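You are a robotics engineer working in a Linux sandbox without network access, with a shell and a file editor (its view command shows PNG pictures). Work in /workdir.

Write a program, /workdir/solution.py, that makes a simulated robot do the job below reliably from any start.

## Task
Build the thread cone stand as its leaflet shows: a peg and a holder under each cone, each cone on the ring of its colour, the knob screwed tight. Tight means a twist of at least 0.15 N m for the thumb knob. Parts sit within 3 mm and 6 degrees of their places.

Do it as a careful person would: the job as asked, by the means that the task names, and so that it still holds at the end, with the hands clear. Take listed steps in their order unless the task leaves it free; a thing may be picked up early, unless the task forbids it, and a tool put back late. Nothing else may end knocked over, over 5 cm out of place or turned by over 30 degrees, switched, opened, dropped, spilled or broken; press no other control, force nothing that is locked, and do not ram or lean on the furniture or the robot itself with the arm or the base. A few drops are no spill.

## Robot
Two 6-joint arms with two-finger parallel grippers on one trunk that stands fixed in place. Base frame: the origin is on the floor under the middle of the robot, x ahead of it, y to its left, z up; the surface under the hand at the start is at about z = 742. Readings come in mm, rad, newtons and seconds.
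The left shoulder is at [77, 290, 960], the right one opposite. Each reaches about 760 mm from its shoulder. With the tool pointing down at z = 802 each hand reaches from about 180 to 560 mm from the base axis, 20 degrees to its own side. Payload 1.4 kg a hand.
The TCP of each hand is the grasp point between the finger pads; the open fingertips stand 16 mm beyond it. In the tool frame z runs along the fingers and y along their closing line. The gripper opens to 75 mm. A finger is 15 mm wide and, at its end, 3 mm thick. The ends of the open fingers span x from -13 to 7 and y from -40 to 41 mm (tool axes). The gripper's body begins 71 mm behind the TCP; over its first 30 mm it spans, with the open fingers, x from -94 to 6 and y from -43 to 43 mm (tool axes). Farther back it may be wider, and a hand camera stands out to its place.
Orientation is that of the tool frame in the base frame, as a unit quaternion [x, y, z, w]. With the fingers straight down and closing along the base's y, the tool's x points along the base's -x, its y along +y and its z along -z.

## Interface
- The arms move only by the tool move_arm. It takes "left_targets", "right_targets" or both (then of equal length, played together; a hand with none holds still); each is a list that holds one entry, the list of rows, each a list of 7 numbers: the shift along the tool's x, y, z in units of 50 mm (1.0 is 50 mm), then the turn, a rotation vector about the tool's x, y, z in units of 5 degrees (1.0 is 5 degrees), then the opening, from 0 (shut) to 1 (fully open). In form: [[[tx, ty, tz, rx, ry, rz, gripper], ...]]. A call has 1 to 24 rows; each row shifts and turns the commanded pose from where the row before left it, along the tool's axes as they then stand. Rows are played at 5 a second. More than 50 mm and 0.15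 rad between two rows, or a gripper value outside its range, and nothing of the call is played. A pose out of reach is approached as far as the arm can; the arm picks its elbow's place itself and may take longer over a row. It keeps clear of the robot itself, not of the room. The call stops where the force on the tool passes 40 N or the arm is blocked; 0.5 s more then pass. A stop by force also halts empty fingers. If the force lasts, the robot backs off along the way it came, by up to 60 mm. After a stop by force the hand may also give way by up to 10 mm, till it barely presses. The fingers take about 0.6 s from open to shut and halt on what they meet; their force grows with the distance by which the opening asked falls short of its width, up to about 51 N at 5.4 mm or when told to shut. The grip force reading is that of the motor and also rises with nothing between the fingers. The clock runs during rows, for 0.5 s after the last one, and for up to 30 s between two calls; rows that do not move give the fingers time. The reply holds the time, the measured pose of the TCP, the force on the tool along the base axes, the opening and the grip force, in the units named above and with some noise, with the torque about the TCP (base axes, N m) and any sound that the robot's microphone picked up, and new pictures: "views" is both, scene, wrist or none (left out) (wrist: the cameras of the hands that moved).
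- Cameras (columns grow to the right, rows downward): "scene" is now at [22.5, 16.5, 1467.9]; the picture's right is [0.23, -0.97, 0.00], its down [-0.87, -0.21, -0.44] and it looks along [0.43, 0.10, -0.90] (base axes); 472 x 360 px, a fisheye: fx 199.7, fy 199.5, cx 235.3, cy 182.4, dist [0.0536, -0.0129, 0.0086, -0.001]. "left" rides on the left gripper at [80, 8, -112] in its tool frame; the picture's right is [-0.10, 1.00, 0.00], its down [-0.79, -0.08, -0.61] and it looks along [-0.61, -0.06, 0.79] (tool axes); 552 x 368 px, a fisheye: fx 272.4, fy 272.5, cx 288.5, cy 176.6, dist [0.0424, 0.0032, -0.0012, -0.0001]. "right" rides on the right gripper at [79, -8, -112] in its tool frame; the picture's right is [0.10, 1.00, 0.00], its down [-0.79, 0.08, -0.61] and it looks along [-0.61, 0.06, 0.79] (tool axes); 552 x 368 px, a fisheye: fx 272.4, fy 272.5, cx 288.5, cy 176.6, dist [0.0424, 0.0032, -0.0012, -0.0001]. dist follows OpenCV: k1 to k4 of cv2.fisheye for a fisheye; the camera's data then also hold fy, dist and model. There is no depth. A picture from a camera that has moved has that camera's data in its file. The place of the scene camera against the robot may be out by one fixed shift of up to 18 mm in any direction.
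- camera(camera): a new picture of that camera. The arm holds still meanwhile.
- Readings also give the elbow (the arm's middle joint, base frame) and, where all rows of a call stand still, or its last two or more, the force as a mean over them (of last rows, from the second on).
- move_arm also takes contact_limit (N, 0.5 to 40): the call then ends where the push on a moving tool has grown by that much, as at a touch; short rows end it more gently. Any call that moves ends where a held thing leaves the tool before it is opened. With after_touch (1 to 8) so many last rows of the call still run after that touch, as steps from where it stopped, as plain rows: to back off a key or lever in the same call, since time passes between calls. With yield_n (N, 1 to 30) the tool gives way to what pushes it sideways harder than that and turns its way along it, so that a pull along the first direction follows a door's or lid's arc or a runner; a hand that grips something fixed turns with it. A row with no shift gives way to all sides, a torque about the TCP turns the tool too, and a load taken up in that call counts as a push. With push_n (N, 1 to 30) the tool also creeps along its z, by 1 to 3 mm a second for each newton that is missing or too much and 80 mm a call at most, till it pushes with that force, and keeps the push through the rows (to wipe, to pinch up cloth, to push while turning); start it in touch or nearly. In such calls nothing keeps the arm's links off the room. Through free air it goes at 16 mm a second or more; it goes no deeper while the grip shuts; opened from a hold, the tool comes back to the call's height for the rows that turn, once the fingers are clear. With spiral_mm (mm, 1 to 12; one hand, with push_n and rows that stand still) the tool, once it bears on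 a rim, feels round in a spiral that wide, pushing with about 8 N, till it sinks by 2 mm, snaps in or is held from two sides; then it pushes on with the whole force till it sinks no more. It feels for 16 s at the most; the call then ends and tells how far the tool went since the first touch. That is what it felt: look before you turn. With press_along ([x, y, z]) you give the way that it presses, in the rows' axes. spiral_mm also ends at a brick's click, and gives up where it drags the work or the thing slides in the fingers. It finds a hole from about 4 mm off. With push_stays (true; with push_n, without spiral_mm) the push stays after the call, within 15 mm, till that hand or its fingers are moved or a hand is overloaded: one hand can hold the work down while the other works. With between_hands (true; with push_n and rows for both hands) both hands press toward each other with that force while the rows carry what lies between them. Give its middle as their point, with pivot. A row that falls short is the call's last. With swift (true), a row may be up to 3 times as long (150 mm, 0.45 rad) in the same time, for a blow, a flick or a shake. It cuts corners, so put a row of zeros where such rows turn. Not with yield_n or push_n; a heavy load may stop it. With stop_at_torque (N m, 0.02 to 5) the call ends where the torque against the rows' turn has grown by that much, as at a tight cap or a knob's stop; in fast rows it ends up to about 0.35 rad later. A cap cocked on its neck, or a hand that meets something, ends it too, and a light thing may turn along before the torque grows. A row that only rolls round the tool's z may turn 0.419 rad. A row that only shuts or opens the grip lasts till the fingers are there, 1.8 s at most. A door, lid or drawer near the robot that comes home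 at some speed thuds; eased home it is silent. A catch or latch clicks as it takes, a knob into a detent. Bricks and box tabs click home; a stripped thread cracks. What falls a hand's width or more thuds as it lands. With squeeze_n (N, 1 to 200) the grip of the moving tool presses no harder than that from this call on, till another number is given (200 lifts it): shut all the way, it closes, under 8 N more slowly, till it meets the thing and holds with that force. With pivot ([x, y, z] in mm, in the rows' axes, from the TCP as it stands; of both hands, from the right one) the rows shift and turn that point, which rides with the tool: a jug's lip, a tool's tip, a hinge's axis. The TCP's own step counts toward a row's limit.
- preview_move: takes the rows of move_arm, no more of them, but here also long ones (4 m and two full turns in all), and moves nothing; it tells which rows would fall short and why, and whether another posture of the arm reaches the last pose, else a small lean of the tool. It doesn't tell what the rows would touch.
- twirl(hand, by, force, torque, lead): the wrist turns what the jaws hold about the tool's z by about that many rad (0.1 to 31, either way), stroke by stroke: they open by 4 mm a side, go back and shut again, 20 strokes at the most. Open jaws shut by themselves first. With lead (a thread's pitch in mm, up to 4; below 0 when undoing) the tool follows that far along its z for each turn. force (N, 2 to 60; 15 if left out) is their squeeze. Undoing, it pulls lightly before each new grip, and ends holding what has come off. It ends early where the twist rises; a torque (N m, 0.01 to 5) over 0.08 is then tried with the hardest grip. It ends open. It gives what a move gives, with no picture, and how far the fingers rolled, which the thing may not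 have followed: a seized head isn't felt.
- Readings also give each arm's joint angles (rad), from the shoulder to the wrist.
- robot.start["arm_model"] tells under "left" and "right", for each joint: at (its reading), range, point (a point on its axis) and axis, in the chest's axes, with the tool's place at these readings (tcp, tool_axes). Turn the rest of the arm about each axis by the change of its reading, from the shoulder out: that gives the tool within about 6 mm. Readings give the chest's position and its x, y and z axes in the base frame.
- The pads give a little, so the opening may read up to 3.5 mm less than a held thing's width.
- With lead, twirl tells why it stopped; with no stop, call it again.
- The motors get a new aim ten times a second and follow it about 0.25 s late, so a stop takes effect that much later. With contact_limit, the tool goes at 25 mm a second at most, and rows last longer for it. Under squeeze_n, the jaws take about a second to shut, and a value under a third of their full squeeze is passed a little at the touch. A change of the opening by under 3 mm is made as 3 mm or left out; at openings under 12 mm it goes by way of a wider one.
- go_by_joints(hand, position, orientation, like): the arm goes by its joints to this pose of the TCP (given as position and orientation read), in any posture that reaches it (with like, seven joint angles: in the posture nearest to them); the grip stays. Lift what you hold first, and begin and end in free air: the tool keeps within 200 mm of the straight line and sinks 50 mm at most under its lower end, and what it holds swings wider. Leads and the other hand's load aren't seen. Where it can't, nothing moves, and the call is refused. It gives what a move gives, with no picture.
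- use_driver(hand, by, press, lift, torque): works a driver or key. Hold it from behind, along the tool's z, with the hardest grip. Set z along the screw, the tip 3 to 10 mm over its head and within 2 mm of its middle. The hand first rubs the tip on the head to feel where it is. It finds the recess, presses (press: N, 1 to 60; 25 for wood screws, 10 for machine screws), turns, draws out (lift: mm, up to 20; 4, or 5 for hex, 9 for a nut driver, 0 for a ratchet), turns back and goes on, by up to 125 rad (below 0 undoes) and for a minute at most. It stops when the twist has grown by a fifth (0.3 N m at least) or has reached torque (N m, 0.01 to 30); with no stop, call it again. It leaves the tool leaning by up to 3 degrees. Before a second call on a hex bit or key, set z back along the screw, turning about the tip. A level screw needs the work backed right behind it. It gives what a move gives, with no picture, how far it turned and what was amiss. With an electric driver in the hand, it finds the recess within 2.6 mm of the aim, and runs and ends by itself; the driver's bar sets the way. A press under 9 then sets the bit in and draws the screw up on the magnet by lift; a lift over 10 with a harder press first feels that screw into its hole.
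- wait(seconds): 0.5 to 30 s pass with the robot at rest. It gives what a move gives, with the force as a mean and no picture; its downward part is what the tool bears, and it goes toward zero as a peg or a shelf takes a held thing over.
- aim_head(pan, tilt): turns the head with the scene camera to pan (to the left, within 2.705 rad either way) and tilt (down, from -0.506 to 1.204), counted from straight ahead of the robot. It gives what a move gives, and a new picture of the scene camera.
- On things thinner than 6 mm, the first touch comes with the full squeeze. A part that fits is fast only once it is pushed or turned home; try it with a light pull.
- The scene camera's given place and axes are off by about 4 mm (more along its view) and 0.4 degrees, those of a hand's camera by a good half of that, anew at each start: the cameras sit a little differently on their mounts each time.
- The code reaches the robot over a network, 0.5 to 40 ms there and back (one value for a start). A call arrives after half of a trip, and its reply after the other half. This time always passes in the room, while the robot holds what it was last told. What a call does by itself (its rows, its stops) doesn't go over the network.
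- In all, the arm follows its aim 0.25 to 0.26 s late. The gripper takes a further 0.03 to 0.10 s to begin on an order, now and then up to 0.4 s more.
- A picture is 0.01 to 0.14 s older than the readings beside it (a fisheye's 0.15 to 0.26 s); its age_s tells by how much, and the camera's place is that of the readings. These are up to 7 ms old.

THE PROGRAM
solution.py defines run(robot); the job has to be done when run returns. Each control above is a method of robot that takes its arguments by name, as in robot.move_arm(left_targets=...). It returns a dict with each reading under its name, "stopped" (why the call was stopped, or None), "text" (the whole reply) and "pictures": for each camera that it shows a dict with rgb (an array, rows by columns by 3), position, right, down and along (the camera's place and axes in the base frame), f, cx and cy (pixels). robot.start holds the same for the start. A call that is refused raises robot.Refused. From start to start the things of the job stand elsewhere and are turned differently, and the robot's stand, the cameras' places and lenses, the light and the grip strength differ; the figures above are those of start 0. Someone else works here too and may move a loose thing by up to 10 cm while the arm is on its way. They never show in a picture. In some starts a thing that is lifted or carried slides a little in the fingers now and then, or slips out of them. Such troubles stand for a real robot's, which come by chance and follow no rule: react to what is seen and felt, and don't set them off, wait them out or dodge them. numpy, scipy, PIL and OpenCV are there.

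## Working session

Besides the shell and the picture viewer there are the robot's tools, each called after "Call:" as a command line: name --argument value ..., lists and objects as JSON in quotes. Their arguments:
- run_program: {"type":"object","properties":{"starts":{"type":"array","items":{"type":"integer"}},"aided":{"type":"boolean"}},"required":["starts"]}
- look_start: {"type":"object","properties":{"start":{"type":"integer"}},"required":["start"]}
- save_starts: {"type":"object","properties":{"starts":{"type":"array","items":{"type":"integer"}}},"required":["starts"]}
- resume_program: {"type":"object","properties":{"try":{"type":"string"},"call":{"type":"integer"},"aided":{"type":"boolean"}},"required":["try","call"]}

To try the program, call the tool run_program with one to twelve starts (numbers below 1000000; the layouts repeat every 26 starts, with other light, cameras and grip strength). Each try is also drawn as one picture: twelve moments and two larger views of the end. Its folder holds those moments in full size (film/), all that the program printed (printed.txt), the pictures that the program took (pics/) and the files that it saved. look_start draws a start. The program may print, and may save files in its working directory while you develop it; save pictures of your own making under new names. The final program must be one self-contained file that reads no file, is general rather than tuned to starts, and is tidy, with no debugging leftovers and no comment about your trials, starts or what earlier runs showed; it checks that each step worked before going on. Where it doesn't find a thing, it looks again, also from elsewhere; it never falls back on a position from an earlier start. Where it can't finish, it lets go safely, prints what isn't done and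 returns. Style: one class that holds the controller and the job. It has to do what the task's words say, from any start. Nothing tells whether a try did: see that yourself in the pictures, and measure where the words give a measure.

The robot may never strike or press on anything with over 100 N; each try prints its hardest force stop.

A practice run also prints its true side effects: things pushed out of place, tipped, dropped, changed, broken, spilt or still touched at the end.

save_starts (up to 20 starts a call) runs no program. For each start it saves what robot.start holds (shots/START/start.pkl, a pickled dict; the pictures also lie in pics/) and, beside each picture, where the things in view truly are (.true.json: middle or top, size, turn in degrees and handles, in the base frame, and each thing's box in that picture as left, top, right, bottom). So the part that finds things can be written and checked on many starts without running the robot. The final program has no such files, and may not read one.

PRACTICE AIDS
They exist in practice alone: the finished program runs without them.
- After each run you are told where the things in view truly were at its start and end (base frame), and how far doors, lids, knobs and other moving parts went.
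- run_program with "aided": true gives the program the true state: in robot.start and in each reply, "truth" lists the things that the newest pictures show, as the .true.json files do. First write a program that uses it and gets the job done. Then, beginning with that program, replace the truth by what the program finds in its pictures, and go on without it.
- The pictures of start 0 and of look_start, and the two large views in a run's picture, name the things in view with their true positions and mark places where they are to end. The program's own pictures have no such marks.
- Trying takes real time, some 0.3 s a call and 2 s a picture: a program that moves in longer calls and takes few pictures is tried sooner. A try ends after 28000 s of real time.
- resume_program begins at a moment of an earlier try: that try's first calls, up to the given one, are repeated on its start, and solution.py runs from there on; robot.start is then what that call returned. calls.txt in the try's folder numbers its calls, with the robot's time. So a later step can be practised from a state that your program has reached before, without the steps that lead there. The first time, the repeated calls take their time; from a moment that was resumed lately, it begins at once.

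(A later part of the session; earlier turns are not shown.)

```bash
cd /workdir; cat dev/aided.py; cat dev/b.sh dev/m0.py dev/ed.py dev/L.py dev/V.py dev/h2.py dev/s.sh dev/c.sh dev/n.sh; ls runs | tail -20
```

```text
import pickle,time,traceback
np.set_printoptions(precision=1,suppress=True,linewidth=220)
KN={'cone stand base':'base','spool peg':'peg','cone holder':'holder','square mast':'mast','thread guide cross':'cross','thumb knob':'knob','peg holder':'rack','cone stand leaflet':'leaflet'}
def tkind(t): return KN.get(t['name'],'cone' if 'thread cone' in t['name'] else None)
def tpose(t):
    k=tkind(t); H=KINDS[k].height if k in KINDS else t['foot_top_z'][1]-t['foot_top_z'][0]
    return shift([*t['centre'][:2],(t['centre'][2]-H/2+t['foot_top_z'][0])/2])@turn(Z,np.radians(t['yaw']))
class Spy:
    def __init__(s,r): s.r=r; s.start=r.start; s.Refused=r.Refused; s.n=0; s.truth=r.start.get('truth',[]); s.pics=[]; s.job=None; s.last=r.start
    def __getattr__(s,k):
        f=getattr(s.r,k)
        def g(**kw):
            out=f(**kw); s.n+=1
            if 'clock' in out: s.last=out
            if out.get('pictures'):
                s.truth=out.get('truth',[]); j=s.job
                for c,p in out['pictures'].items():
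                    s.pics.append(dict(n=s.n,cam=c,pic=p,truth=s.truth,state=j.state(),reading={a:b for a,b in s.last.items() if a not in('pictures','truth')}))
            if k=='move_arm' or k=='twirl':
                t=[l for l in out['text'].split('\n') if not l.startswith(('left_','right_','chest','head','clock','left j','right j','stops so far'))]
                if t: s.job.note('   TEXT',t)
            return out
        return g
class Dev(ConeStandJob):
    def __init__(s,robot):
        s.f=open('notes.txt','w'); s.robot=Spy(robot); s.robot.job=s; s.marks={}
        if robot.start.get('clock',1)==0: ConeStandJob.__init__(s,s.robot)
    def state(s): return pickle.dumps({k:v for k,v in s.__dict__.items() if k not in('robot','f','reading','views','marks','errand')})
    def note(s,*a): print(f"{s.robot.n:4d} {s.robot.last['clock']:6.1f}",*[f'{v:.2f}' if isinstance(v,float) else v for v in a],file=s.f,flush=True)
    def mark(s): s.marks[s.robot.n]=s.state()
    def trace(s,tag,goal,way):
        d=origin(s.held_pose()-goal); h=s.held.arm.name; s.mark()
        s.note('  ',tag,np.array([d@way,d@np.cross(Z,way),d[2]]),'rot',np.degrees(rotation_vector(s.held_pose()@inverse(goal))),'F',s.reading[h+'_ft_force'],'T',s.reading[h+'_torque'])
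    def next_step(s):
        if not s.held: s.mark(); s.note('MARK')
        if s.robot.last['clock']>s.LIMIT: raise SystemExit
        return ConeStandJob.next_step(s)
    LIMIT=1800
    def dump(s):
        for k in range(0,len(s.robot.pics),50): pickle.dump(s.robot.pics[k:k+50],open(f'pics{k//50}.pkl','wb'))
        pickle.dump(s.marks,open('marks.pkl','wb'))
    def load(s,run,n):
        s.__dict__.update(pickle.loads(pickle.load(open(f'/workdir/runs/{run}/marks.pkl','rb'))[n])); s.robot.n=n; s.reading=s.robot.wait(seconds=0.5); s.views=[]
class Aided(Dev):
    def near(s,part,pose=None):
        P=origin(part.pose if pose is None else pose)-origin(getattr(s,'drift',np.eye(4))@s.base.pose-s.base.pose)
        c=[t for t in s.robot.truth if tkind(t)==part.kind and (part.colour is None or part.colour in t['name'])]
        return min(c,key=lambda t:np.linalg.norm(origin(tpose(t))-P)) if c else None
    def trace(s,tag,goal,way):
        Dev.trace(s,tag,goal,way)
        if s.SEE:
            s.move(s.held.arm,hold=1); v=s.look(s.held.arm); part=s.held.part; t=s.near(part); b=s.near(s.base)
            if t and b:
                d=carry(s.drift0,t['centre'])-carry(goal,KINDS[part.kind].height/2*Z)
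                s.note('        true mid',np.array([d@way,d@np.cross(Z,way),d[2]]),'tilt',t['tilt'],'base',b['centre'],b['yaw'])
    SEE=False
    def aim_at(s,seat):
        g=Dev.aim_at(s,seat); s.drift0=getattr(s,'drift',None); return g
    def true(s,t):
        b=[u for u in s.robot.truth if tkind(u)=='base']
        if b: s.drift=s.base.pose@inverse(tpose(b[0]))
        return carry(s.drift,t['centre'])
    def error(s,part,pose,top=0):
        t=s.near(part,pose)
        if not t: return '?'
        return f"{carry(pose,KINDS[part.kind].height/2*Z)-s.true(t)} tilt {np.degrees(np.arccos(pose[2,2].clip(-1,1))):.1f}/{t['tilt']}"
    def true_seat(s,part,seat):
        t=s.near(part); b=s.near(s.base)
        return t and b and f"{carry(inverse(tpose(b)),t['centre'])-KINDS[part.kind].height/2*Z-origin(seat)} tilt {t['tilt']} base {b['centre']} {b['yaw']}"
    def knob_truth(s,arm):
        if not s.robot.truth: return
        s.look(arm); T={tkind(t):t for t in s.robot.truth}
        if 'knob' in T and 'cross' in T: s.note('   KNOB',np.subtract(T['knob']['centre'],T['cross']['centre'])-18.5*Z,T['knob']['yaw'],T['knob']['tilt'],T['cross']['yaw'])
    def report(s):
        T={}
        for p in s.robot.pics[-8:]: T.update({(t['name'],tuple(np.round(t['centre']))):t for t in p['truth']})
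        s.robot.truth=list(T.values()); o=[]
        for t in s.loose():
            u=t.pose is not None and s.near(t)
            o.append(name(t)+':MISSING' if t.pose is None else f"{t.kind[:2]}{np.linalg.norm(middle(t)-s.true(u)):.0f}" if u else '?')
        s.note('REPORT',*o)
def run(robot):
    job=Aided(robot)
    try: main(job)
    except (Exception,SystemExit): job.note(traceback.format_exc()[-900:])
    finally: job.dump()
cd /workdir; cat src/[a-f]_*.py dev/aided.py $1 > solution.py; python -c "import ast;ast.parse(open('solution.py').read())"
def main(job): job.run()
def sub(f,a,b):
    f='/workdir/'+f; s=open(f).read(); assert s.count(a)==1,(f,a,s.count(a)); open(f,'w').write(s.replace(a,b,1))
def between(f,a,b,new):
    f='/workdir/'+f; s=open(f).read(); i=s.index(a); j=s.index(b,i+1) if b else len(s); open(f,'w').write(s[:i]+new+s[j:])
import sys,os,time,pickle,glob
os.environ.setdefault('OMP_NUM_THREADS','1')
_src=''.join(open(f).read() for f in sorted(glob.glob('/workdir/src/[a-f]_*.py')))+open('/workdir/dev/aided.py').read()
open('/tmp/_all.py','w').write(_src); exec(compile(_src,'/tmp/_all.py','exec'))
def pics(run): return [p for f in sorted(glob.glob(f'/workdir/runs/{run}/pics*.pkl')) for p in pickle.load(open(f,'rb'))]
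def jobat(p):
    j=ConeStandJob.__new__(ConeStandJob); j.__dict__.update(pickle.loads(p['state'])); j.reading=p['reading']; j.note=lambda *a:print(*a); return j
def save(name,ims,cols=3,sc=1.0):
    ims=[cv2.resize(np.ascontiguousarray(i),None,fx=sc,fy=sc,interpolation=cv2.INTER_CUBIC if sc>=1 else cv2.INTER_AREA) for i in ims]
    h=max(i.shape[0] for i in ims); w=max(i.shape[1] for i in ims); M=np.zeros(((len(ims)+cols-1)//cols*h,cols*w,3),np.uint8)
    for k,i in enumerate(ims): M[k//cols*h:k//cols*h+i.shape[0],k%cols*w:k%cols*w+i.shape[1]]=i
    cv2.imwrite(f'/workdir/v/{name}.png',M[...,::-1])
import sys; sys.path.insert(0,'/workdir/dev')
exec(open('/workdir/dev/L.py').read())
import json
from lay import things as laythings
def tthings(T):
    out=[]
    for t in T:
        k=tkind(t)
        if k is None: continue
        P=tpose(t)
        if k=='leaflet': P=P@turn(Z,np.pi/2)
        th=new_thing(k,P,t['name'].split()[0] if k=='cone' else None); th.t=t; out.append(th)
    return out
def wire(view,things,sc=1,img=None,col=(255,0,255),gamma=1):
    if img is None: img=cv2.resize((255*(view.rgb/255.)**gamma).astype(np.uint8),None,fx=sc,fy=sc,interpolation=cv2.INTER_CUBIC)
    for th in things:
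        for pc in getattr(th,'pieces',None) or SHAPES[th.kind]:
            F=th.pose; eye=np.r_[carry(inverse(F),origin(view.pose)),1]
            fr=(pc.sides@eye)>0
            for e in pc.ends[fr[:,0]!=fr[:,1]]:
                n=max(1,int(np.linalg.norm(e[0]-e[1])/6))
                u=project(view,carry(F,np.linspace(e[0],e[1],n+1)))
                if np.abs(u).max()<900: cv2.polylines(img,[np.round(((u+.5)*sc-.5)*16).astype(np.int32)],False,col,1,cv2.LINE_8,4)
    return img
def crop(img,c,r):
    return cv2.getRectSubPix(img,(2*r,2*r),(float(c[0]),float(c[1])))
STARTS=(27,29,33,35,38,40,48)
def data(s): return pickle.load(open(f'/workdir/dev/data_{s}.pkl','rb'))
def target(d):
    T=tthings(d['truth']); return min([t for t in T if t.kind in KINDS],key=lambda t:np.linalg.norm(origin(t.pose-d['tool'])[:2]))
def tone_ref(D,cam):
    out=[]
    for d in [d for d in D if d['cam']==cam][8:12] or [D[0]]:
        v=new_view(d['pic'],d['pose']); hit=origin(v.pose)+v.cells*((740-v.pose[2,3])/np.minimum(v.cells[...,2:],-1e-3))
        m=(hit[...,0]>200)&(hit[...,0]<650)&(np.abs(hit[...,1])<450)
        if cam!='scene': m[70:]=False
        out.append(v.tone[::2,::2][m])
    return np.median(np.vstack(out),0)
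def setup(d,ref):
    v=new_view(d['pic'],d['pose'],ref); T=tthings(d['truth'])
    if not any(t.kind=='rack' for t in T):
        m=[t for t in T if t.kind=='mast']
        if m: T.append(new_thing('rack',m[0].pose@shift([-97.5,0,-6])))
    T.append(new_thing('trunk',np.eye(4)))
    if d['tool'] is not None: T.append(Record(kind='hand',pose=d['tool'],pieces=hand_pieces(d['gap'])))
    for t in T: t.depths=depths(origin(v.pose),v.cells,[t])
    return v,T
def dots(j,view,thing,r=None,out=260,pose=None):
    pose=thing.pose if pose is None else pose
    line=outline(view,thing,pose[None]); others=depth_map(view,j.known(thing)); wide=1.5*line.pixel
    inner=project(view,line.points-np.minimum(wide,line.depth)[:,None]*line.outward); outer=project(view,line.points+wide[:,None]*line.outward)
    shown=in_picture(view,outer)&(np.minimum(at_cells(others,inner),at_cells(others,outer))>line.away-4-2*wide)
    a,b=sample(view.tone,inner),sample(view.tone,outer); lk=likeness(a,line.tints); ct=np.minimum((((a-b)/[0.13,0.13,0.35])**2).sum(1),1)
    u=project(view,line.points); c=(u.min(0)+u.max(0))/2; r=r or np.ptp(u,axis=0).max()/2+10; sc=out/2/r
    img=cv2.warpAffine((255*(view.rgb/255.)**.7).astype(np.uint8),np.array([[sc,0,out/2-sc*c[0]],[0,sc,out/2-sc*c[1]]]),(out,out),flags=cv2.INTER_CUBIC)
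    for p,s,l,k in zip(u,shown,lk,ct):
        cv2.circle(img,tuple(np.round(((p-c)*sc+out/2)*16).astype(int).tolist()),20,(128,128,128) if not s else (255,0,255) if l<.5 else (0,255,255) if k<.5 else (255,255,255),-1,cv2.LINE_AA,4)
    return img
exec(open('/workdir/dev/V.py').read())
def viewat(p):
    j=jobat(p); arm=[a for a in j.arms if a.name==p['cam']][0]
    j.robot=Record(camera=lambda camera:{'pictures':{camera:p['pic']}}); j.note=lambda *a:None; j.error=lambda *a:''
    return j,arm,j.look(arm)
if __name__=='__main__' and 'h2' in sys.argv[0]:
  ims=[]
  for c in pickle.load(open('/tmp/cases.pkl','rb'))[::2]:
    j,arm,v=viewat(c['aim']); ims.append(wire(v,[j.held.part],2,gamma=.7)[:600,330:830])
  save('a',ims,4,0.8)
# usage: s.sh run : outline of a run
sed 's/\[ */[/g; s/  */ /g; s/ \]/]/g; s/\.0\b//g; s/,//g' /workdir/runs/$1/notes.txt | grep -E '=====|MISSED|VERIFY|TROUBLE|SLID|RELAY|LOST|TEXT|Error' | sed 's/ base \[.*//' | awk '/=====|RELAY/{printf "\n%s",$1} {$1="";$2=""; printf "%s;",substr($0,2,90)}' | sed 's/=====//; s/VERIFY [a-z]*\( cone\)\?/V/g; s/  */ /g' | cut -c1-${2:-260}; echo
# usage: c.sh run from to [width] [keep rot?] (compact trace)
R='s/ rot \[[^]]*\]//'; [ -n "$5" ] && R='s/zzz//'
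sed 's/\[ */[/g; s/  */ /g; s/ \]/]/g' /workdir/runs/$1/notes.txt | grep -v 'SEARCH\|MARK' | awk -v a=$2 -v b=$3 '$1>=a && $1<=b {if($3=="base"||$3=="====="||$3=="NO")printf "\n%s",$1; $1="";$2=""; print}' | sed 's/ T \[[^]]*\]$//; s/,//g; s/\.0\b//g; s/\. / /g; s/\.\]/]/g' | sed "$R" | sed '/drag\|hover\|upright/s/ F \[.*//' | cut -c1-${4:-130} | awk 'NF==0{printf "\n";next}{printf "%s;",$0}' | sed 's/  */ /g'; echo
# usage: n.sh run [grep pattern]
sed 's/\[ */[/g; s/  */ /g; s/ T \[[^]]*\]$//' /workdir/runs/$1/notes.txt | grep -E "${2:-.}" | cut -c1-${3:-200}
023_start48
024_start11
024_start30
024_start31
025_start30
025_start31
026_start11
026_start30
026_start31
026_start32
026_start34
026_start36
027_start53
027_start54
027_start57
027_start59
027_start60
027_start61
027_start64
027_start67
```

View /workdir/start0/pics/000_scene.png

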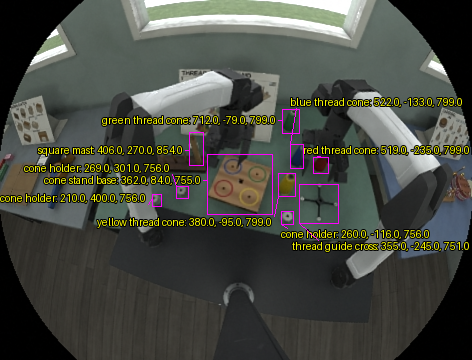

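```bash
cd /workdir; for s in 60 64 67; do echo "## $s"; sh dev/s.sh 027_start$s 200; done; nproc; free -g
```

```text
## 60

53 peg left 30.00 41.35 [616.7 296.5 748.] blue; V 0.00 [0.1 0.1 -0.5] 0.90 0.89 true [0. 0. 0.5] tilt 0;
83 peg left 30.00 37.02 [591.8 199.9 748.] green; V 0.00 [-0.4 -0.2 -0.9] 0.92 0.88 true [-1.9 -1.1 0.5] tilt 2;
113 peg left 60.00 32.42 [577.6 151.8 748.] red; V 11.62 [0.3 0.2 11.2] 0.93 0.92 true [-0. 1. 12.5] tilt 0;
138 FINISH peg right 10.00 32.67; V 11.15 [0.1 0.4 13.8] 0.82 1.00 true [-0. 1. 12.5] tilt 0; V 0.00 [-0.5 0.3 -0.7] 0.85 0.89 true [-0. 1. 0.5] tilt 0;
155 peg left 20.00 45.61 [604.3 248.3 748.] yellow; V 0.00 [0.2 0.2 -1.3] 0.95 0.89 true [-0.1 -0.1 0.5] tilt 1;
187 mast left 30.00 43.11 [565.7 102.8 748.] None; V 0.00 [0.4 -0.1 -1.1] 0.95 0.94 true [-0. 0. 0.] tilt 0;
215 holder right -10.00 30.32 [601.7 -191.7 742.] green; V 0.00 [1. 0.6 -4.6] 1.00 0.90 true [-0.9 0.9 0.] tilt 0;
241 holder right -10.00 25.35 [240.6 -98.4 742.] blue; V 0.64 [0.4 0.7 -1.7] 1.00 0.90 true [-0.9 0.1 0.] tilt 0;
267 FINISH holder right -20.00 20.20; V 0 [0.6 0.3 -1.1] 0.93 0.88 true [-0.9 0.1 0.] tilt 0; V 0.00 [0.4 0.5 -0.1] 0.99 0.86 true [-0.9 0.1 0.] tilt 0;
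279 holder left 40.00 39.41 [366.6 284.8 742.] red; V 1.49 [-0.7 0.2 -0.7] 0.99 0.94 true [-0.1 -0.9 0.] tilt 0;
310 FINISH holder left 30.00 21.63; V 0 [-0.2 0. -1.4] 0.95 0.93 true [-0.1 -0.9 0.] tilt 0; V 0.00 [-0.3 -0.4 -1.3] 1.00 0.93 true [0.9 -0.9 0.] tilt 0;
322 holder right 40.00 39.46 [590.2 -84.7 742.] yellow; MISSED; MISSED; V 1.23 [-0.7 -0.1 -0.7] 0.98 0.93 true [0.9 -0.1 0.] tilt 0;
378 FINISH holder right 30.00 21.35; V 0 [-0.3 0.1 -1.4] 0.95 0.93 true [0.9 -0.1 0.] tilt 0; V 0.00 [-0.2 1.3 -1.8] 1.00 0.92 true [-0.1 -1.1 0.] tilt 0;
390 green cone right 0.00 44.53 [424.3 -312.3 742.] green; V 0.00 [0.8 -0.4 -0.6] 0.86 1.00 true [0.1 -0.1 0.] tilt 0;
412 red cone right 10.00 43.61 [542.7 -461.6 742.] red; V 0.00 [-0.1 -0.3 -1.3] 0.89 1.00 true [1.9 0.1 0.] tilt 0;
431 yellow cone right 40.00 43.48 [587.3 -272.1 742.] yellow; V 0.00 [0.7 1.6 0.] 0.93 1.00 true [1. -2.1 0.] tilt 0;
452 RELAY blue cone right [661.6 -358.8 742.] [495. -315. 742.] 62.81;
467 blue cone right 10.00 44.20 [494.9 -315. 741.1] blue; V 0.00 [-1. 0.7 -0.8] 0.85 1.00 true [0.1 -1.9 0.] tilt 0;
488 cross right 10.00 41.91 [290.6 -312.6 742.] None; V 3.54 [-0.9 -0.4 0.8] 0.90 0.82 true [1. 0. 0.] tilt 0;
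512 FINISH cross right 10.00 30.78; V 0.80 [-1. -0.4 0.3] 0.86 0.83 true [1. 0. 0.] tilt 0; V 0.00 [-0.6 -0.5 0.8] 0.91 0.82 true [1. 0. 0.] tilt 0;
525 knob left 30.00 40.60 [380.4 381.4 742.] None; SLID 0.57 0.90; TEXT ['heard: thud']; V 7.73 [1.4 -0.3 -1.7] 0.45 1.00 true [-81.6 -22.4 -184.5] tilt 180;
552 FINISH knob right 10.00 98.97; V 0 [1.6 0.1 -17.5] 0.61 0.79 true [-81.6 -22.4 -184.5] tilt 180; TROUBLE the fingers missed the knob;
588 FINISH knob right 10.00 93.20; V 0 [-0.5 -0.8 -5.5] 0.37 0.97 true [-81.6 -22.4 -184.5] tilt 180; TROUBLE the fingers missed the knob;
620 FINISH knob right 10.00 93.57; V 0 [1.5 0.3 -16.7] 0.55 0.78 true [-81.6 -22.4 -184.5] tilt 180; TROUBLE the fingers missed the knob;

## 64

53 peg left 20.00 41.66 [484. 357.4 748.] blue; V 0.00 [-0.4 -0.5 -0.4] 0.98 0.90 true [-0.5 -1. -0.5] tilt 1;
85 peg left 30.00 41.00 [468.5 405.2 748.] green; V 0.00 [0.1 0.3 -2.4] 0.99 0.87 true [-0.4 -1.6 -0.5] tilt 1;
111 peg left 10.00 45.69 [453.1 453. 748.] yellow; V 0.00 [-0. 0. -0.9] 0.96 0.90 true [-0.9 -0.8 -0.5] tilt 0;
140 peg left -10.00 37.17 [499.1 310.2 748.] red; V 0.00 [0.1 -0.2 -3.1] 0.90 0.88 true [-0.2 -1.3 -0.5] tilt 2;
168 mast left 30.00 43.31 [515.8 262.8 748.] None; V 0.00 [-0. 0.1 -0.6] 0.96 0.89 true [-0.2 -1. 0.] tilt 0;
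190 holder left 40.00 33.34 [272.4 474. 742.] blue; V 0.00 [-1.2 -0.3 -1.] 0.96 0.94 true [-0.5 -1. 0.] tilt 0;
215 holder right 40.00 40.59 [381.7 235.4 742.] yellow; MISSED; MISSED; MISSED; V 1.90 [-0.7 0.2 -0.8] 0.96 0.93 true [-0.1 -2. 0.] tilt 0;
292 FINISH holder right 30.00 21.84; V 0 [-0.5 0.4 -1.4] 0.92 0.93 true [-0.1 -2. 0.] tilt 0; V 0.00 [-1.3 -0.5 -0.2] 0.99 0.93 true [0.6 -0.2 0.] tilt 0;
304 holder left 40.00 40.53 [505.1 566. 742.] red; MISSED; MISSED; V 1.30 [-1. -0.1 -0.2] 1.00 0.94 true [-0.2 -0.6 0.] tilt 0;
362 FINISH holder left 30.00 21.67; V 0 [-0.1 -0.1 -1.3] 0.95 0.93 true [-0.2 -0.6 0.] tilt 0; V 0.00 [-1. 0.1 -0.3] 1.00 0.94 true [-0.2 -0.6 0.] tilt 0;
374 holder right 40.00 -52.82 [305. 144. 742.] green; V 32.95 [-0.1 -0.6 31.8] 0.20 0.92 true [-0.1 -0.4 0.] tilt 0;
404 FINISH holder right 60.00 -22.03; V 32.95 [0.5 -0.1 29.5] 0.28 0.93 true [-0.1 -0.4 0.] tilt 0; TROUBLE the holder is not at its seat;
426 holder right 50.00 -75.96 [576.7 59.4 768.] green; V 2.13 [-0.3 -0.8 -0.6] 0.94 0.92 true [-0.1 -0.4 0.] tilt 0;
455 FINISH holder right 60.00 -24.35; V 0 [-0.3 -0.2 -0.5] 0.82 0.94 true [-0.1 -0.4 0.] tilt 0; V 0.00 [-0.1 -0.1 -0.4] 0.80 0.93 true [-1. -0.1 0.] tilt 0;
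467 blue cone left 50.00 35.07 [620.3 -51.9 742.] blue; SLID 0.69 0.86; V 0.00 [-0.3 0.3 2.] 0.83 0.86 true [-1.8 -0.6 0.] tilt 0;
495 FINISH blue cone left -20.00 24.01; V 2.04 [-0.4 0.3 -3.1] 0.76 1.00 true [-1.8 -0.6 0.] tilt 0; V 0.00 [0.5 -0.4 -1.7] 0.88 1.00 true [-0.8 -0.8 0.] tilt 0;
508 yellow cone right 40.00 43.83 [530.2 -55.8 742.] yellow; V 0.00 [0.6 0.7 -0.] 0.88 1.00 true [0.4 -1.1 0.] tilt 0;
530 green cone right 60.00 26.09 [338.6 7.2 742.] green; MISSED; V 1.33 [-0.2 0.2 0.9] 0.74 0.86 true [0.9 -0.6 0.] tilt 0;
559 FINISH green cone right 60.00 -16.70; V 0.86 [-0.6 0.2 -2.8] 0.56 0.62 true [0.9 -0.6 0.] tilt 0; V 0.00 [0.8 0.2 1.6] 0.77 1.00 true [-0.8 0.8 0.] tilt 0;
571 red cone right 50.00 38.33 [677.1 -147.7 742.] red; V 0.00 [1.2 -0.4 -0.6] 0.83 0.92 true [-0.4 -1.6 0.] tilt 0;
592 cross left 30.00 42.01 [405. -151.3 742.] None; V 0.00 [-1.3 1.2 0.6] 0.91 0.94 true [-1. 0.2 0.] tilt 0;
617 knob left 30.00 37.55 [304.6 286.6 742.] None; SLID 0.62 0.89; TEXT ['heard: thud']; V 7.54 [1.3 0.5 -1.6] 0.52 1.00 true [-66.8 -9.2 -179.5] tilt 90;
643 FINISH knob left 30.00 66.75; V 0 [-0.2 0.8 -4.5] 0.41 0.98 true [-66.8 -9.2 -179.5] tilt 90; TROUBLE the fingers missed the knob;
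673 FINISH knob left 30.00 66.75; V 0 [-0.1 0.3 -4.] 0.42 0.99 true [-66.8 -9.2 -179.5] tilt 90; TEXT ['stopped in row 9 (left hand): the held thing left the tool; the commanded pose is ; V 0.31 [-1.2
691 FINISH knob left 30.00 66.75; V 0 [-0.4 0.7 -2.2] 0.41 1.00 true [-66.8 -9.2 -179.5] tilt 90; TROUBLE the fingers missed the knob;

## 67

53 peg left 30.00 41.06 [453.6 369.7 748.] blue; V 0.00 [-0.2 -0.3 -1.] 0.88 0.88 true [0.6 0.7 0.5] tilt 1;
89 peg left -10.00 25.39 [474.4 272.3 748.] red; V 0.00 [-0.3 0.3 -1.4] 0.88 0.89 true [-0.6 1.5 0.5] tilt 1;
123 peg left 10.00 45.72 [463.9 321.2 748.] green; V 0.00 [-0.2 -0.2 0.5] 0.86 0.89 true [-0.2 0.5 0.5] tilt 1;
152 peg left 10.00 45.75 [443. 418.9 748.] yellow; V 0.00 [0. 0. -3.4] 0.83 0.87 true [0.4 -0.8 0.5] tilt 1;
178 mast left 30.00 43.36 [485.6 223.2 748.] None; V 0.00 [-0.2 -0.1 -0.8] 0.95 0.95 true [0.1 1. 0.] tilt 0;
203 holder left -20.00 33.14 [287.8 466.4 742.] red; V 2.54 [-0.8 -0.2 -1.5] 0.95 0.88 true [1.2 -0.4 -0.] tilt 0;
228 FINISH holder left -20.00 19.19; V 0 [-0.7 -0.1 -1.6] 0.90 0.86 true [1.2 -0.4 -0.] tilt 0; V 0.00 [-0.2 0.4 -1.8] 0.97 0.88 true [1.2 -0.4 -0.] tilt 0;
240 holder right 50.00 21.50 [329.7 245.6 742.] blue; V 0.00 [-0.4 -0.7 -0.3] 0.94 0.95 true [0.7 0.8 -0.] tilt 0;
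268 holder right 40.00 39.51 [335.8 170.4 742.] green; V 1.62 [-1. -0.8 -0.4] 0.99 0.94 true [0.9 1.3 -0.] tilt 0;
295 FINISH holder right 30.00 20.74; V 0 [-0.4 0.1 -1.7] 0.96 0.92 true [0.9 1.3 -0.] tilt 0; V 0.00 [-0.7 -0.8 -0.1] 1.00 0.93 true [0.8 0.3 -0.] tilt 0;
307 holder left 40.00 40.77 [687.4 311.6 742.] yellow; MISSED; MISSED; V 1.78 [0.1 0.4 -1.] 0.99 0.93 true [1.4 0.1 -0.] tilt 0;
365 FINISH holder left 30.00 21.83; V 0 [0.1 0.5 -1.3] 0.93 0.92 true [1.4 0.1 -0.] tilt 0; V 0.00 [0.5 0.1 -0.6] 1.00 0.93 true [0.4 0.2 -0.] tilt 0;
378 blue cone right 60.00 36.55 [584.5 -215.4 742.] blue; V 0.00 [-0.2 -0.6 1.3] 0.82 0.84 true [1.7 1.7 -0.] tilt 0;
399 red cone left -20.00 39.52 [314.5 -43.1 742.] red; V 0.00 [-0.4 0.4 0.9] 0.95 1.00 true [1.1 -1.4 -0.] tilt 0;
419 green cone right 40.00 43.76 [600.7 -103.6 742.] green; TROUBLE the green cone is no longer where it was; TROUBLE no cone is to be seen;
463 green cone right 40.00 43.77 [583. -157.4 742.] green; V 0.00 [1.8 -0.3 -0.4] 0.90 1.00 true [0.9 2.3 -0.] tilt 0; TROUBLE no cone is to be seen; TROUBLE no cone is to be seen; TROUBLE no cone is 

2
               total        used        free      shared  buff/cache   available
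Mem:               3           0           2           0           0           3
Swap:              0           0           0
```

```bash
cd /workdir; sh dev/c.sh 027_start60 322 378 90; echo; sh dev/c.sh 027_start64 215 292 90
```

```text
322 base 0.66 0.72 [1.2 1.1 0.3] [0.1 -0 0.2]; VERIFY holder 0.00 [-0.3 -0.4 -1.3] 1.00 0.93 true [0.9 -0.9 0] tilt 0 base [388 -78 745;
322 ===== holder right 40.00 39.46 [590.2 -84.7 742] yellow; inspect [-0.9 2.7 -0.8] 0.96 1.00 err [-1.1 1.1 -1.1] tilt 0/0; gripped [-0.1 0.6 -0.9] 41.50 52.00; hold [0.1 -0.1 0.6] [0.1 0.1 -0] 0.96 0.89 err [-1.6 0.8 -0.4] tilt 1/1 -> [-1.5 0.8 0.2; bring holder 28.53 [-0.7 -0.7 0];
334 base 0.62 0.63 [-1.8 1 -0.3] [-0.1 0.4 0.2]; hold [-0.2 -0 0.1] [0.1 0.1 -0] 0.93 0.89 err [-0.3 0.1 0.3] tilt 0.3/0 -> [-0.4 -0.1 0.; onto [-1.7 -0.5 -0.3] 0.75 0.85 err [0.1 -0.1 -0.5] tilt 0/1 -> [-0.9 -0.2 -0.8] tilt 0.; hover [-4.4 0.4 5.2]; touch [-3.9 0.6 -0.7] F [-0.1 -1 3.2]; drag 0.8 [0 -0.9 -0.4]; drag 1.2 [1 -0.2 -0.2]; drag 1.6 [1.9 -0.1 -0.2]; drag 2 [3.3 -0 -0.3]; drag 2.3 [3.5 0.5 0.5]; upright [4.2 0.7 0.6]; push 6 [1.3 1.3 77.8] F [0.2 -0.7 5.4]; push 9 [1 0.4 77.7] F [-0.2 0.4 6.1]; MISSED;
347 base 0.64 0.65 [0.5 -0.7 0.2] [-0.1 0.4 -0.1]; hold [-0.2 0 0.1] [0 0.1 -0] 0.92 0.89 err [-0.7 0.3 -0.2] tilt 0.8/0 -> [-0.8 0.2 -0.1]; onto [0.7 -1.8 -0.1] 0.71 0.88 err [-1.9 0.9 0.5] tilt 0/2 -> [-1.7 0.1 0.4] tilt 1.3/2; hover [-3.8 -0.2 4.9]; touch [-6 0.9 -1.8] F [-2.2 -0.4 4]; drag 0.8 [-0 -0.1 -0.2]; drag 1.2 [0.4 0.1 -0.4]; drag 1.6 [1.5 -0.2 -0]; drag 2 [3 0.5 0]; drag 2.3 [3.1 -2.6 0.4]; upright [4 -0.9 1.3]; push 6 [-0.7 0.7 78.6] F [-0.4 -0.8 5.9]; push 9 [-1.3 1.5 78.6] F [0.1 0.1 9.6]; MISSED;
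361 base 0.64 0.65 [0.2 -0.3 0.2] [-0.2 0.3 -0]; hold [-0.2 0 0.1] [0 0.1 -0] 0.93 0.89 err [-0.7 0.4 0.1] tilt 0.7/0 -> [-0.8 0.2 0.2] t; onto [-0.4 1.1 0.1] 0.74 0.88 err [-0.9 -1.1 0.5] tilt 0/2 -> [-1.1 -0.5 0.6] tilt 0.6/2; hover [-3.2 -0.2 5.9]; touch [-5.7 1.5 -2] F [-0.2 -0.1 3.2]; drag 0.8 [-0.2 -0.6 0]; drag 1.2 [1 -0.3 -0]; drag 1.6 [1.2 1.5 -0.5]; drag 2 [1.4 -3.6 -0.4]; drag 2.3 [1.6 7 -0.9]; upright [-6.4 1.9 -10.5]; slid [-0.7 -1.8 4.9] F [0.1 -0.4 0.2]; push 10 [-1.4 -0.6 1.2] F [4 2 0.3]; eased [-0.9 -1.3 1.2] F [-0.6 -0.6 3.1];
378 base 0.62 0.71 [0.1 0.3 -0] [-0.1 0.3 -0.1]; VERIFY holder 1.23 [-0.7 -0.1 -0.7] 0.98 0.93 true [0.9 -0.1 0] tilt 0 base [388 -78 745;
378 ===== FINISH holder right 30.00 21.35;


215 base 0.51 0.67 [1.9 1.5 2.2] [-0.1 -0.5 0.4]; VERIFY holder 0.00 [-1.2 -0.3 -1] 0.96 0.94 true [-0.5 -1 0] tilt 0 base [501 111 762] -;
215 ===== holder right 40.00 40.59 [381.7 235.4 742] yellow; inspect [1.4 -0 -2.1] 0.93 1.00 err [1 1.4 -4.3] tilt 0/0; gripped [-1.8 0.9 -1.3] 41.60 51.00; hold [0.4 0.2 0.9] [0.1 0 -0] 0.94 0.93 err [1 0.3 -4.1] tilt 0.8/1 -> [0.9 0.7 -3.3] ti; bring holder 28.16 [-0.7 -0.7 0];
227 base 0.66 0.69 [-0.6 1.8 -0.1] [-0.2 0.1 -0.3]; hold [-0.1 0.3 0] [0.1 0 -0] 0.89 0.93 err [0.5 0.1 0.2] tilt 0.6/1 -> [0.2 0.3 0.2] til; onto [-1.3 -0.3 -0.2] 0.77 0.88 err [1 -0.7 0.5] tilt 0/0 -> [0.3 -0.9 0.3] tilt 0.8/0; hover [-3.8 0.3 4.8]; touch [-6.6 1.2 -2.4] F [-0.4 -1.5 1.7]; drag 0.8 [-0 -0.5 -0.3]; drag 1.2 [0.5 1 0.1]; drag 1.6 [1.3 -2.5 -0.2]; drag 2 [2.6 7.3 0.8]; drag 2.3 [2.8 -8.8 0.9]; upright [3.2 -1.6 1.4]; push 6 [1.5 1.1 79] F [2.7 3 5.6]; push 9 [1.8 1.4 78.2] F [-2.9 -2.9 7.9]; MISSED;
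243 base 0.65 0.69 [0.4 -1.1 -0.2] [-0.2 0.2 -0]; hold [-0.3 -0.3 -0.2] [0 0.1 -0] 0.92 0.90 err [0.9 0.9 -0.3] tilt 0.7/1 -> [0.9 0.4 -0.; onto [-2.5 0.1 -0.3] 0.75 0.82 err [1 -1.7 0.5] tilt 0/2 -> [-0.3 -1.6 0.2] tilt 1.5/2; hover [-3.5 -0.3 5.3]; touch [-5.4 0.3 -3.2] F [-0.1 0.8 2.2]; drag 0.8 [-0 -0 -0.4]; drag 1.2 [0.4 0.2 -0.2]; drag 1.6 [2.2 -0.1 0.2]; drag 2 [4.3 0.3 0.5]; drag 2.3 [4.6 -1.1 0.7]; upright [3.3 0.3 2.1]; push 6 [0.2 0.4 79.5] F [-1.4 -0.3 5.5]; push 9 [0.6 1.1 79.2] F [-0.1 0 8.2]; MISSED;
259 base 0.65 0.69 [-0.2 0.3 0] [-0.1 0.1 0]; hold [-0 -0 -0] [0 0 -0] 0.91 0.86 err [0.8 -0.4 -0.2] tilt 0.7/1 -> [0.8 -0.4 -0.2] til; onto [-0.9 -1 -0.3] 0.75 0.81 err [-0 -0.7 0.5] tilt 0/1 -> [-0.5 -1.2 0.2] tilt 0.8/1; hover [-4.5 0.1 4.9]; touch [-6.7 0.4 -3.4] F [-0.9 -0.9 2.1]; drag 0.8 [-0.9 -0.5 -0.6]; drag 1.2 [-0.2 0.4 -0.5]; drag 1.6 [1.2 -0.4 -0.1]; drag 2 [2.3 1.9 0.2]; drag 2.3 [3.1 -6 0.7]; upright [2.8 -1 1.8]; push 6 [1 -0.2 79] F [0.6 -0.4 6.2]; push 9 [1.3 0.7 79] F [0.9 1 9]; MISSED;
274 base 0.64 0.69 [-0.6 0.9 -0.4] [-0.2 0.1 -0]; hold [-0.1 0 0] [0 0.1 -0] 0.91 0.88 err [1.1 -0.3 -0.6] tilt 0.6/1 -> [1 -0.3 -0.6] til; onto [-1.3 -0.5 -0.3] 0.79 0.84 err [1 -0.7 0.5] tilt 0/1 -> [0.3 -1 0.2] tilt 0.8/1; hover [-4.5 0.4 4.7]; touch [-6.7 0 -2.8] F [-0.7 -0.9 2.8]; drag 0.8 [-0.1 -0.4 0.1]; drag 1.2 [0.6 -0.3 0.1]; drag 1.6 [2.1 0.6 0.5]; drag 2 [3.3 -2 0.1]; drag 2.3 [3.2 7.2 -0.2]; upright [-4.1 -0.1 -13.4]; slid [0.7 0.8 5.1] F [1.4 0.1 1.2]; push 10 [1.2 1.1 2.1] F [1.3 0.8 8.5]; eased [1 0.9 1.9] F [-3.5 -2.9 2.8];
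292 base 0.55 0.72 [1.2 -1.2 -0.1] [-0.2 0.2 -0.1]; VERIFY holder 1.90 [-0.7 0.2 -0.8] 0.96 0.93 true [-0.1 -2 0] tilt 0 base [501 111 762] ;
292 ===== FINISH holder right 30.00 21.84;
```

```bash
cd /workdir; sh dev/c.sh 027_start60 489 551 100 1; echo; sh dev/c.sh 027_start64 593 616 100 1; sh dev/s.sh 027_start57 150 | tail -8;  sh dev/s.sh 027_start54 150 | tail -3
```

```text
 inspect [-0.8 -1.5 -0.6] 0.86 0.84 err [-1.5 -2.4 -0.6] tilt 0/0; gripped [-0.7 -1.8 -0.5] 27.00 52.50; hold [0.8 -0.1 0.6] [-0.1 -0.1 -0] 0.86 0.74 err [-0.9 -3.2 0.3] tilt 0.7/0 -> [-0.6 -2.4 0.9] til; bring cross 30.99 [1 -0 0];
498 base 0.17 0.32 [-1.4 -0.6 0] [-0 -0 0.3]; hold [0 -0 -0] [-0.1 -0 -0] 0.86 0.74 err [-0.4 0 -0.4] tilt 0.2/0 -> [-0.4 0 -0.4] tilt 0.3/0 gap; onto [-0.5 0.1 -0] 0.83 0.92 err [0 0 0] tilt 0/0 -> [-0.3 0 -0] tilt 0.1/0; hover [-2 -0.1 5.9] rot [0.5 6.8 0.1]; touch [-0.8 1.1 -3.7] rot [-0.4 7.5 -0.1] F [-2 -0.8 -0.5]; drag 0.8 [3 0.2 -4.4] rot [-0.3 7.9 -0.1]; upright [2.6 2.6 -11.5] rot [-1 1.7 -0.3]; push 10 [0.6 0.3 2.9] rot [-0.1 0.2 -0.2] F [0.7 0.5 8.9]; eased [0.4 -0.2 3.5] rot [-0.1 0.3 -0.1] F [4.5 3.1 1.9];
512 base 0.17 0.30 [0 -0.2 -0.1] [-0 0 -0.2]; VERIFY cross 3.54 [-0.9 -0.4 0.8] 0.90 0.82 true [1 0 0] tilt 0 base [388 -78 745] -91;
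512 ===== FINISH cross right 10.00 30.78;
514 base 0.17 0.26 [1 -0.9 0.1] [0 -0 -0]; VERIFY cross 0.80 [-1 -0.4 0.3] 0.86 0.83 true [1 0 0] tilt 0 base [388 -78 745] -91; gripped [0.2 0.6 -0.2] 27.00 52.10; push 10 [-0.7 -0.9 0] rot [0 0.3 0.4] F [0.7 0.8 10.6]; eased [-1.4 -1 0] rot [0.2 0.3 0.3] F [1.3 1.5 2.5];
525 base 0.18 0.28 [-1.1 1.3 -0.1] [-0 0 0]; VERIFY cross 0.00 [-0.6 -0.5 0.8] 0.91 0.82 true [1 0 0] tilt 0 base [388 -78 745] -91;
525 ===== knob left 30.00 40.60 [380.4 381.4 742] None; inspect [-1.8 0.6 -1] 0.90 1.00 err [3.7 1.6 -1.4] tilt 0/0; gripped [0 -0.7 0.8] 29.00 51.80; SLID 0.57 0.90; hold [6.1 -0 0.2] [-0 6 -0] 0.90 0.70 err [3.2 2.1 0.4] tilt 0.2/0 -> [8.6 3.7 0.5] tilt 6.2/0 gap; bring knob 29.86 [1 -0 0];
538 NO BASE 0.00 0.00; hold [0.3 -0.1 0] [-0 0 -0] 0.88 0.71 err [5.7 -0.2 -1.8] tilt 0.1/6 -> [6.1 -0.3 -1.7] tilt 0.1/6; onto [0.5 -1.2 -0.3] 0.83 0.93 err [-0 1 0.8] tilt 0/0 -> [0.4 -0.1 0.5] tilt 0.3/0; hover [-0.4 0.4 14.6] rot [0.2 0.3 0]; touch [-1.3 1.6 8.1] rot [0.8 -0.1 0] F [0.8 -1.6 3]; stir [0.7 -2.9 7.8] rot [-0.4 -0.5 -0.1] F [-0.5 1.7 -0.5]; stir [1.6 -6.7 7.7] rot [-1.3 -1 -0.2] F [1.7 -1.4 2.7]; stir [-0.1 -2.2 7.6] rot [-0.2 -0.2 -0.1] F [-0.8 -0.3 2.1]; stir [-2.1 1.4 7.5] rot [0.6 0.1 -0] F [-0.7 1.1 1.6]; turned [-1.6 2.4 7.7] rot [0.9 -0.5 0] F [-3.4 2.2 1.1]; TEXT ['heard: thud'];

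 inspect [-1 -1.6 0.1] 0.83 0.95 err [-1.4 -0.1 0.1] tilt 0/0; gripped [-0.8 0.1 -1.3] 27.10 51.30; hold [-0.7 0 0.5] [-0.1 0 0.1] 0.86 0.86 err [-2.5 -1.2 0.4] tilt 1.5/1 -> [-3.1 -0.8 0.9] tilt 1.; bring cross 30.47 [1 0.2 -0];
604 NO BASE 0.00 0.03; hold [-0.1 0 0] [0.1 -0.1 0.1] 0.86 0.87 err [-0.2 1.6 1.7] tilt 0.4/1 -> [-0.3 1.6 1.7] tilt 0.4/; onto [-0.6 1.7 -0.1] 0.84 0.79 err [0 0 0] tilt 0/0 -> [-0.3 1 -0.1] tilt 0.4/0; hover [-2.5 0.1 4.3] rot [-1.5 6.9 -0]; touch [2.7 -2 -7] rot [-1 7.9 0] F [-6.9 4.6 -4.4]; upright [4.2 -0.2 -12.2] rot [0.3 1.9 -0.1]; push 10 [0.1 -1.6 4.1] rot [-0.1 -0 -0.3] F [-5.6 3 6.1]; eased [0.1 -0.8 4] rot [0.1 0.1 -0.1] F [1.7 -0.4 1.5];
485 green cone right 40.00 43.70 [401. -546.2 742.] green; V 0.00 [0.7 0.5 -0.2] 0.86 0.97 true [-0.1 -1. 0.] tilt 0;
505 cross right 10.00 43.21 [405.6 -334.7 742.] None; V 1.88 [-1.3 -0.1 0.9] 0.87 0.84 true [0. 0. 0.] tilt 0;
528 FINISH cross right 10.00 30.75; V 0.92 [-1.2 -0.2 0.7] 0.81 0.85 true [0. 0. 0.] tilt 0; V 0.00 [-0.9 0.6 0.6] 0.87 0.84 true [0.2 -1. 0.] tilt 0;
542 knob right 20.00 41.62 [363.4 169.3 742.] None; V 6.60 [-2.7 -0.3 5.9] 0.88 1.00 true [5.1 0.2 8.5] tilt 16;
564 FINISH knob right 10.00 82.76; V 5.90 [-3.1 0.1 6.1] 0.81 1.00 true [5.1 0.2 8.5] tilt 16; TEXT ['heard: thud']; V 6.49 [-0.1 -0.8 -2.7] 0.42 1.00
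583 FINISH knob right 20.00 76.62; V 0 [0.2 0. -4.6] 0.31 1.00 true [23.4 -21.3 -184.5] tilt 0; TROUBLE the fingers missed the knob;
613 FINISH knob right 10.00 82.42; V 0 [-0.4 -1.2 -18.2] 0.64 0.75 true [23.4 -21.3 -184.5] tilt 0; V 5.17 [-0.3 -0.3 -12.7] 0.72 0.87 true [22.5 -20.

624 cross right 40.00 38.71 [333.3 -357.3 742.] None; MISSED; MISSED; MISSED; MISSED; MISSED; V 4.16 [0.4 -0.1 5.3] 0.15 0.98 true [-63.7 16.1 -156.] 
731 FINISH cross right 40.00 -4.30; V 4.16 [0.1 0.8 7.1] 0.16 0.99 true [-63.7 16.1 -156.] tilt 14; TROUBLE the cross is not at its seat; TROUBLE no c
```

```bash
cd /workdir; sh dev/s.sh 027_start53 150 | head -7; grep -n '=====' runs/027_start53/notes.txt | head -5 | cut -c1-60; cat dev/h5.py | head -40
```

```text
53 peg left 40.00 39.37 [538.3 257.1 748.] green; MISSED; MISSED; MISSED; MISSED; MISSED; V 0 [-0.5 -0.7 -1.] 0.13 0.84 true [-24. 12. -23.5] tilt 90;
140 FINISH peg right 20.00 31.36; V 0 [-0.5 0.2 -6.9] 0.25 0.83 true [-24. 12. -23.5] tilt 90; TROUBLE the peg is not at its seat;
164 peg left 50.00 34.17 [507.5 110.1 748.] yellow; V 0 [-0.2 -0.4 0.5] 0.91 0.84 true [0. 1. 0.5] tilt 1;
194 FINISH peg right 20.00 31.46; V 0.52 [0. -0.3 -1.8] 0.89 0.87 true [0. 1. 0.5] tilt 1; V 0.00 [-0.1 0.2 -1.3] 0.94 0.89 true [0. 1. 0.5] tilt 1;
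208 peg left 40.00 39.75 [527.3 208.1 748.] red; V 12.07 [0.2 0.4 10.6] 0.92 0.93 true [-1. 1. 12.5] tilt 3;
245 FINISH peg right 10.00 32.59; V 10.64 [0. -0.2 9.7] 0.86 0.92 true [-1. 1. 12.5] tilt 3; V 0.00 [0.2 -0.8 -2.1] 0.91 0.88 true [0. 0. 0.5] tilt 1;
39:  53  102.3 ===== peg left 40.00 39.37 [538.3 257.1 748. 
106: 140  261.0 ===== FINISH peg right 20.00 31.36
114: 164  310.9 ===== peg left 50.00 34.17 [507.5 110.1 748.
133: 194  365.5 ===== FINISH peg right 20.00 31.46
142: 208  389.8 ===== peg left 40.00 39.75 [527.3 208.1 748.
exec(open('/workdir/dev/h2.py').read())
C=[c['aim'] for c in pickle.load(open('/tmp/cases.pkl','rb'))]+[p for p in pics('027_start53') if p['n'] in (63,79,94,106,117,128)]
pickle.dump(C,open('/tmp/aims.pkl','wb'))
ims=[]
for p in C:
    j,arm,v=viewat(p); P=j.held.part.pose
    ax=carry(P,np.outer(np.arange(-45,125,.25),Z)); side=unit(np.cross(P[:3,2],origin(P)-origin(v.pose)))
    px=project(v,ax[:,None]+np.arange(-12,12,.25)[:,None]*side,v.pose[None])
    im=(255*(sample(v.rgb,px)/255.)**.7).astype(np.uint8); im[[180,560],:12]=255
    ims.append(im)
save('a',ims,15,1)
```

```bash
cd /workdir; sh dev/c.sh 027_start53 54 106 110; sh dev/c.sh 027_start53 165 193 110;  sh dev/c.sh 027_start53 209 244 110
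```

```text
 inspect [0.3 -2.2 1.7] 0.71 0.88 err [3 -3.8 1.2] tilt 0/0; gripped [0.3 0.8 -1.5] 8.60 49.80; hold [-0.2 0.4 0.2] [0.3 0 -0] 0.80 0.69 err [3.1 -3.1 1.7] tilt 1.2/0 -> [3.5 -2.9 1.9] tilt 1/0 gap 8.60; bring peg 32.68 [-0.9 0.5 0];
63 base 0.52 0.52 [-0.8 -1.3 0.6] [0.1 -0 -0.1]; hold [0.7 -0.2 0.1] [0.3 -0.1 0] 0.56 0.68 err [-0.2 -0.2 -0.9] tilt 0.1/1 -> [0.3 -0.6 -0.8] tilt 0.2/1 gap; hover [-5.6 0 5.4]; touch [-4.8 1.1 0.1] F [-3.1 2 2.6]; drag 0.8 [-1.9 -0 -0.4]; drag 1.2 [-1 0.3 -0.9]; drag 1.6 [0.7 0.7 -1.1]; drag 2 [1.4 -1.1 -1.5]; drag 2.3 [4.1 2.9 -2.1]; upright [4.6 -0.6 -0.9]; push 6 [-3.8 1.2 17.6] F [-0.5 -0.4 8.5]; push 9 [-3.2 1.2 17.7] F [0.1 -0.5 10.8]; MISSED;
79 base 0.57 0.57 [0.2 -0.2 1.2] [0.1 -0 0.1]; hold [0.1 -0.2 0.1] [0 -0 0] 0.50 0.67 err [-2 0.7 -0.9] tilt 0.9/6 -> [-2 0.5 -0.8] tilt 0.9/6 gap 8.60; hover [-5.7 0.1 5]; touch [-4 1.6 -1.6] F [-0.1 0 3.9]; drag 0.8 [-3.5 0.7 -0.1]; drag 1.2 [-0.4 0.7 -1.1]; drag 1.6 [2.7 1.4 -2.3]; drag 2 [4.7 -1.5 -3.5]; upright [5.2 -0.4 -0.4]; push 6 [-2.8 0.7 17.8] F [-0.2 0.5 6]; push 9 [-5 1.6 17.4] F [-0.2 -1 10.6]; MISSED;
94 base 0.57 0.57 [-0.1 0.2 1.2] [0.1 0 -0]; hold [-0.2 0.1 -0.6] [0 0 0] 0.59 0.72 err [-4.5 2.4 -2] tilt 0.6/18 -> [-4.6 2.6 -2.6] tilt 0.6/18 gap 8.60; hover [-5 -0.3 4.5]; touch [1.5 0.4 -7.3] F [-1.3 0.9 1.9]; upright [6.6 -1.2 -2.4]; push 6 [-5.3 2.3 16] F [-0.6 0.7 9.4]; push 9 [-8.2 2.2 15.2] F [-2 1.5 10.6]; pull [12.6 -11.9 30.8] F [0.4 -0.7 -0.8]; MISSED;
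106 base 0.55 0.55 [0.1 0.2 1.1] [0.1 0 -0]; hold [-0.4 -0.1 -1.3] [-0 0 0] 0.57 0.71 err [-6.8 3.7 -3.3] tilt 0.6/26 -> [-7.3 3.8 -4.6] tilt 0.6/26 gap ;
 inspect [0.2 -2.2 2.2] 0.76 0.57 err [0.8 -3.4 1.7] tilt 0/0; gripped [-1.2 1.2 -1.7] 8.50 50.00; hold [0.1 0.2 -0.5] [0 -0 -0] 0.57 0.17 err [0.8 -2.7 1.9] tilt 0.9/1 -> [0.9 -2.8 1.4] tilt 0.9/1 gap 8.50; bring peg 32.95 [-0.7 0.7 0];
174 base 0.14 0.10 [-2.6 -3.6 0.6] [-0 0 -0.2]; hold [-0.5 0.1 -0.2] [-0 0 -0] 0.84 0.72 err [-1 0.2 -0.8] tilt 0.2/0 -> [-1.4 0.7 -1] tilt 0.2/0 gap 8.50; hover [-5 0.1 3]; touch [-4.6 2.5 0.9] F [-1 1.3 1.1]; drag 0.8 [-1.3 -1.3 -1.1]; drag 1.2 [-1.1 2.4 -1.2]; drag 1.6 [2.4 -3.7 -4.2]; upright [2.9 -0.4 -5.2]; push 6 [-1.7 1.6 8.7] F [-2.1 1.5 6.5]; push 10 [-4.7 2.1 -1.4] F [-3.4 4.1 8.3]; eased [-2.7 2.3 -1.9] F [-8 8.8 2.3];
 inspect [0.3 -2.1 1.5] 0.91 0.86 err [2.1 -1.2 0.6] tilt 0/0; gripped [-0.9 -0.2 -0.7] 8.60 49.60; hold [-0.5 -0.1 -0.1] [-0.1 0 -0] 0.80 0.68 err [2.6 -0.7 0.4] tilt 0.6/1 -> [2.4 -0.1 0.3] tilt 0.7/1 gap 8; bring peg 32.71 [-0.7 0.7 0];
221 base 0.49 0.48 [-0.6 1.6 0.6] [0.1 0.1 0.2]; hold [1.4 -0 0.3] [-0.1 -0.1 -0] 0.88 0.68 err [-0.9 -0 -1.3] tilt 0.3/1 -> [0.1 -1.1 -0.9] tilt 0.4/1 gap 8; hover [-5.6 0.1 3.9]; touch [-4.2 0.8 -0.7] F [-3.1 4.3 2.2]; drag 0.8 [-0.6 0.5 -1.8]; drag 1.2 [-0.8 0.9 -1.6]; drag 1.6 [-0.9 0.1 -1.9]; drag 2 [-0.5 2.3 -2]; drag 2.3 [0.1 -1.2 -1.7]; upright [3 1.2 -3.1]; push 6 [-2.8 0.6 15] F [-0.4 -0.9 7.6]; push 9 [-3.1 0.1 14.6] F [-1.6 1.5 8.9]; pull [-2.8 1.9 14.1] F [-1.8 3.3 -0.9]; push 10 [-2.8 -0.5 12.7] F [1.7 -1 9.6]; eased [-2.8 0.8 12.1] F [0.9 -1.9 2.8];
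```

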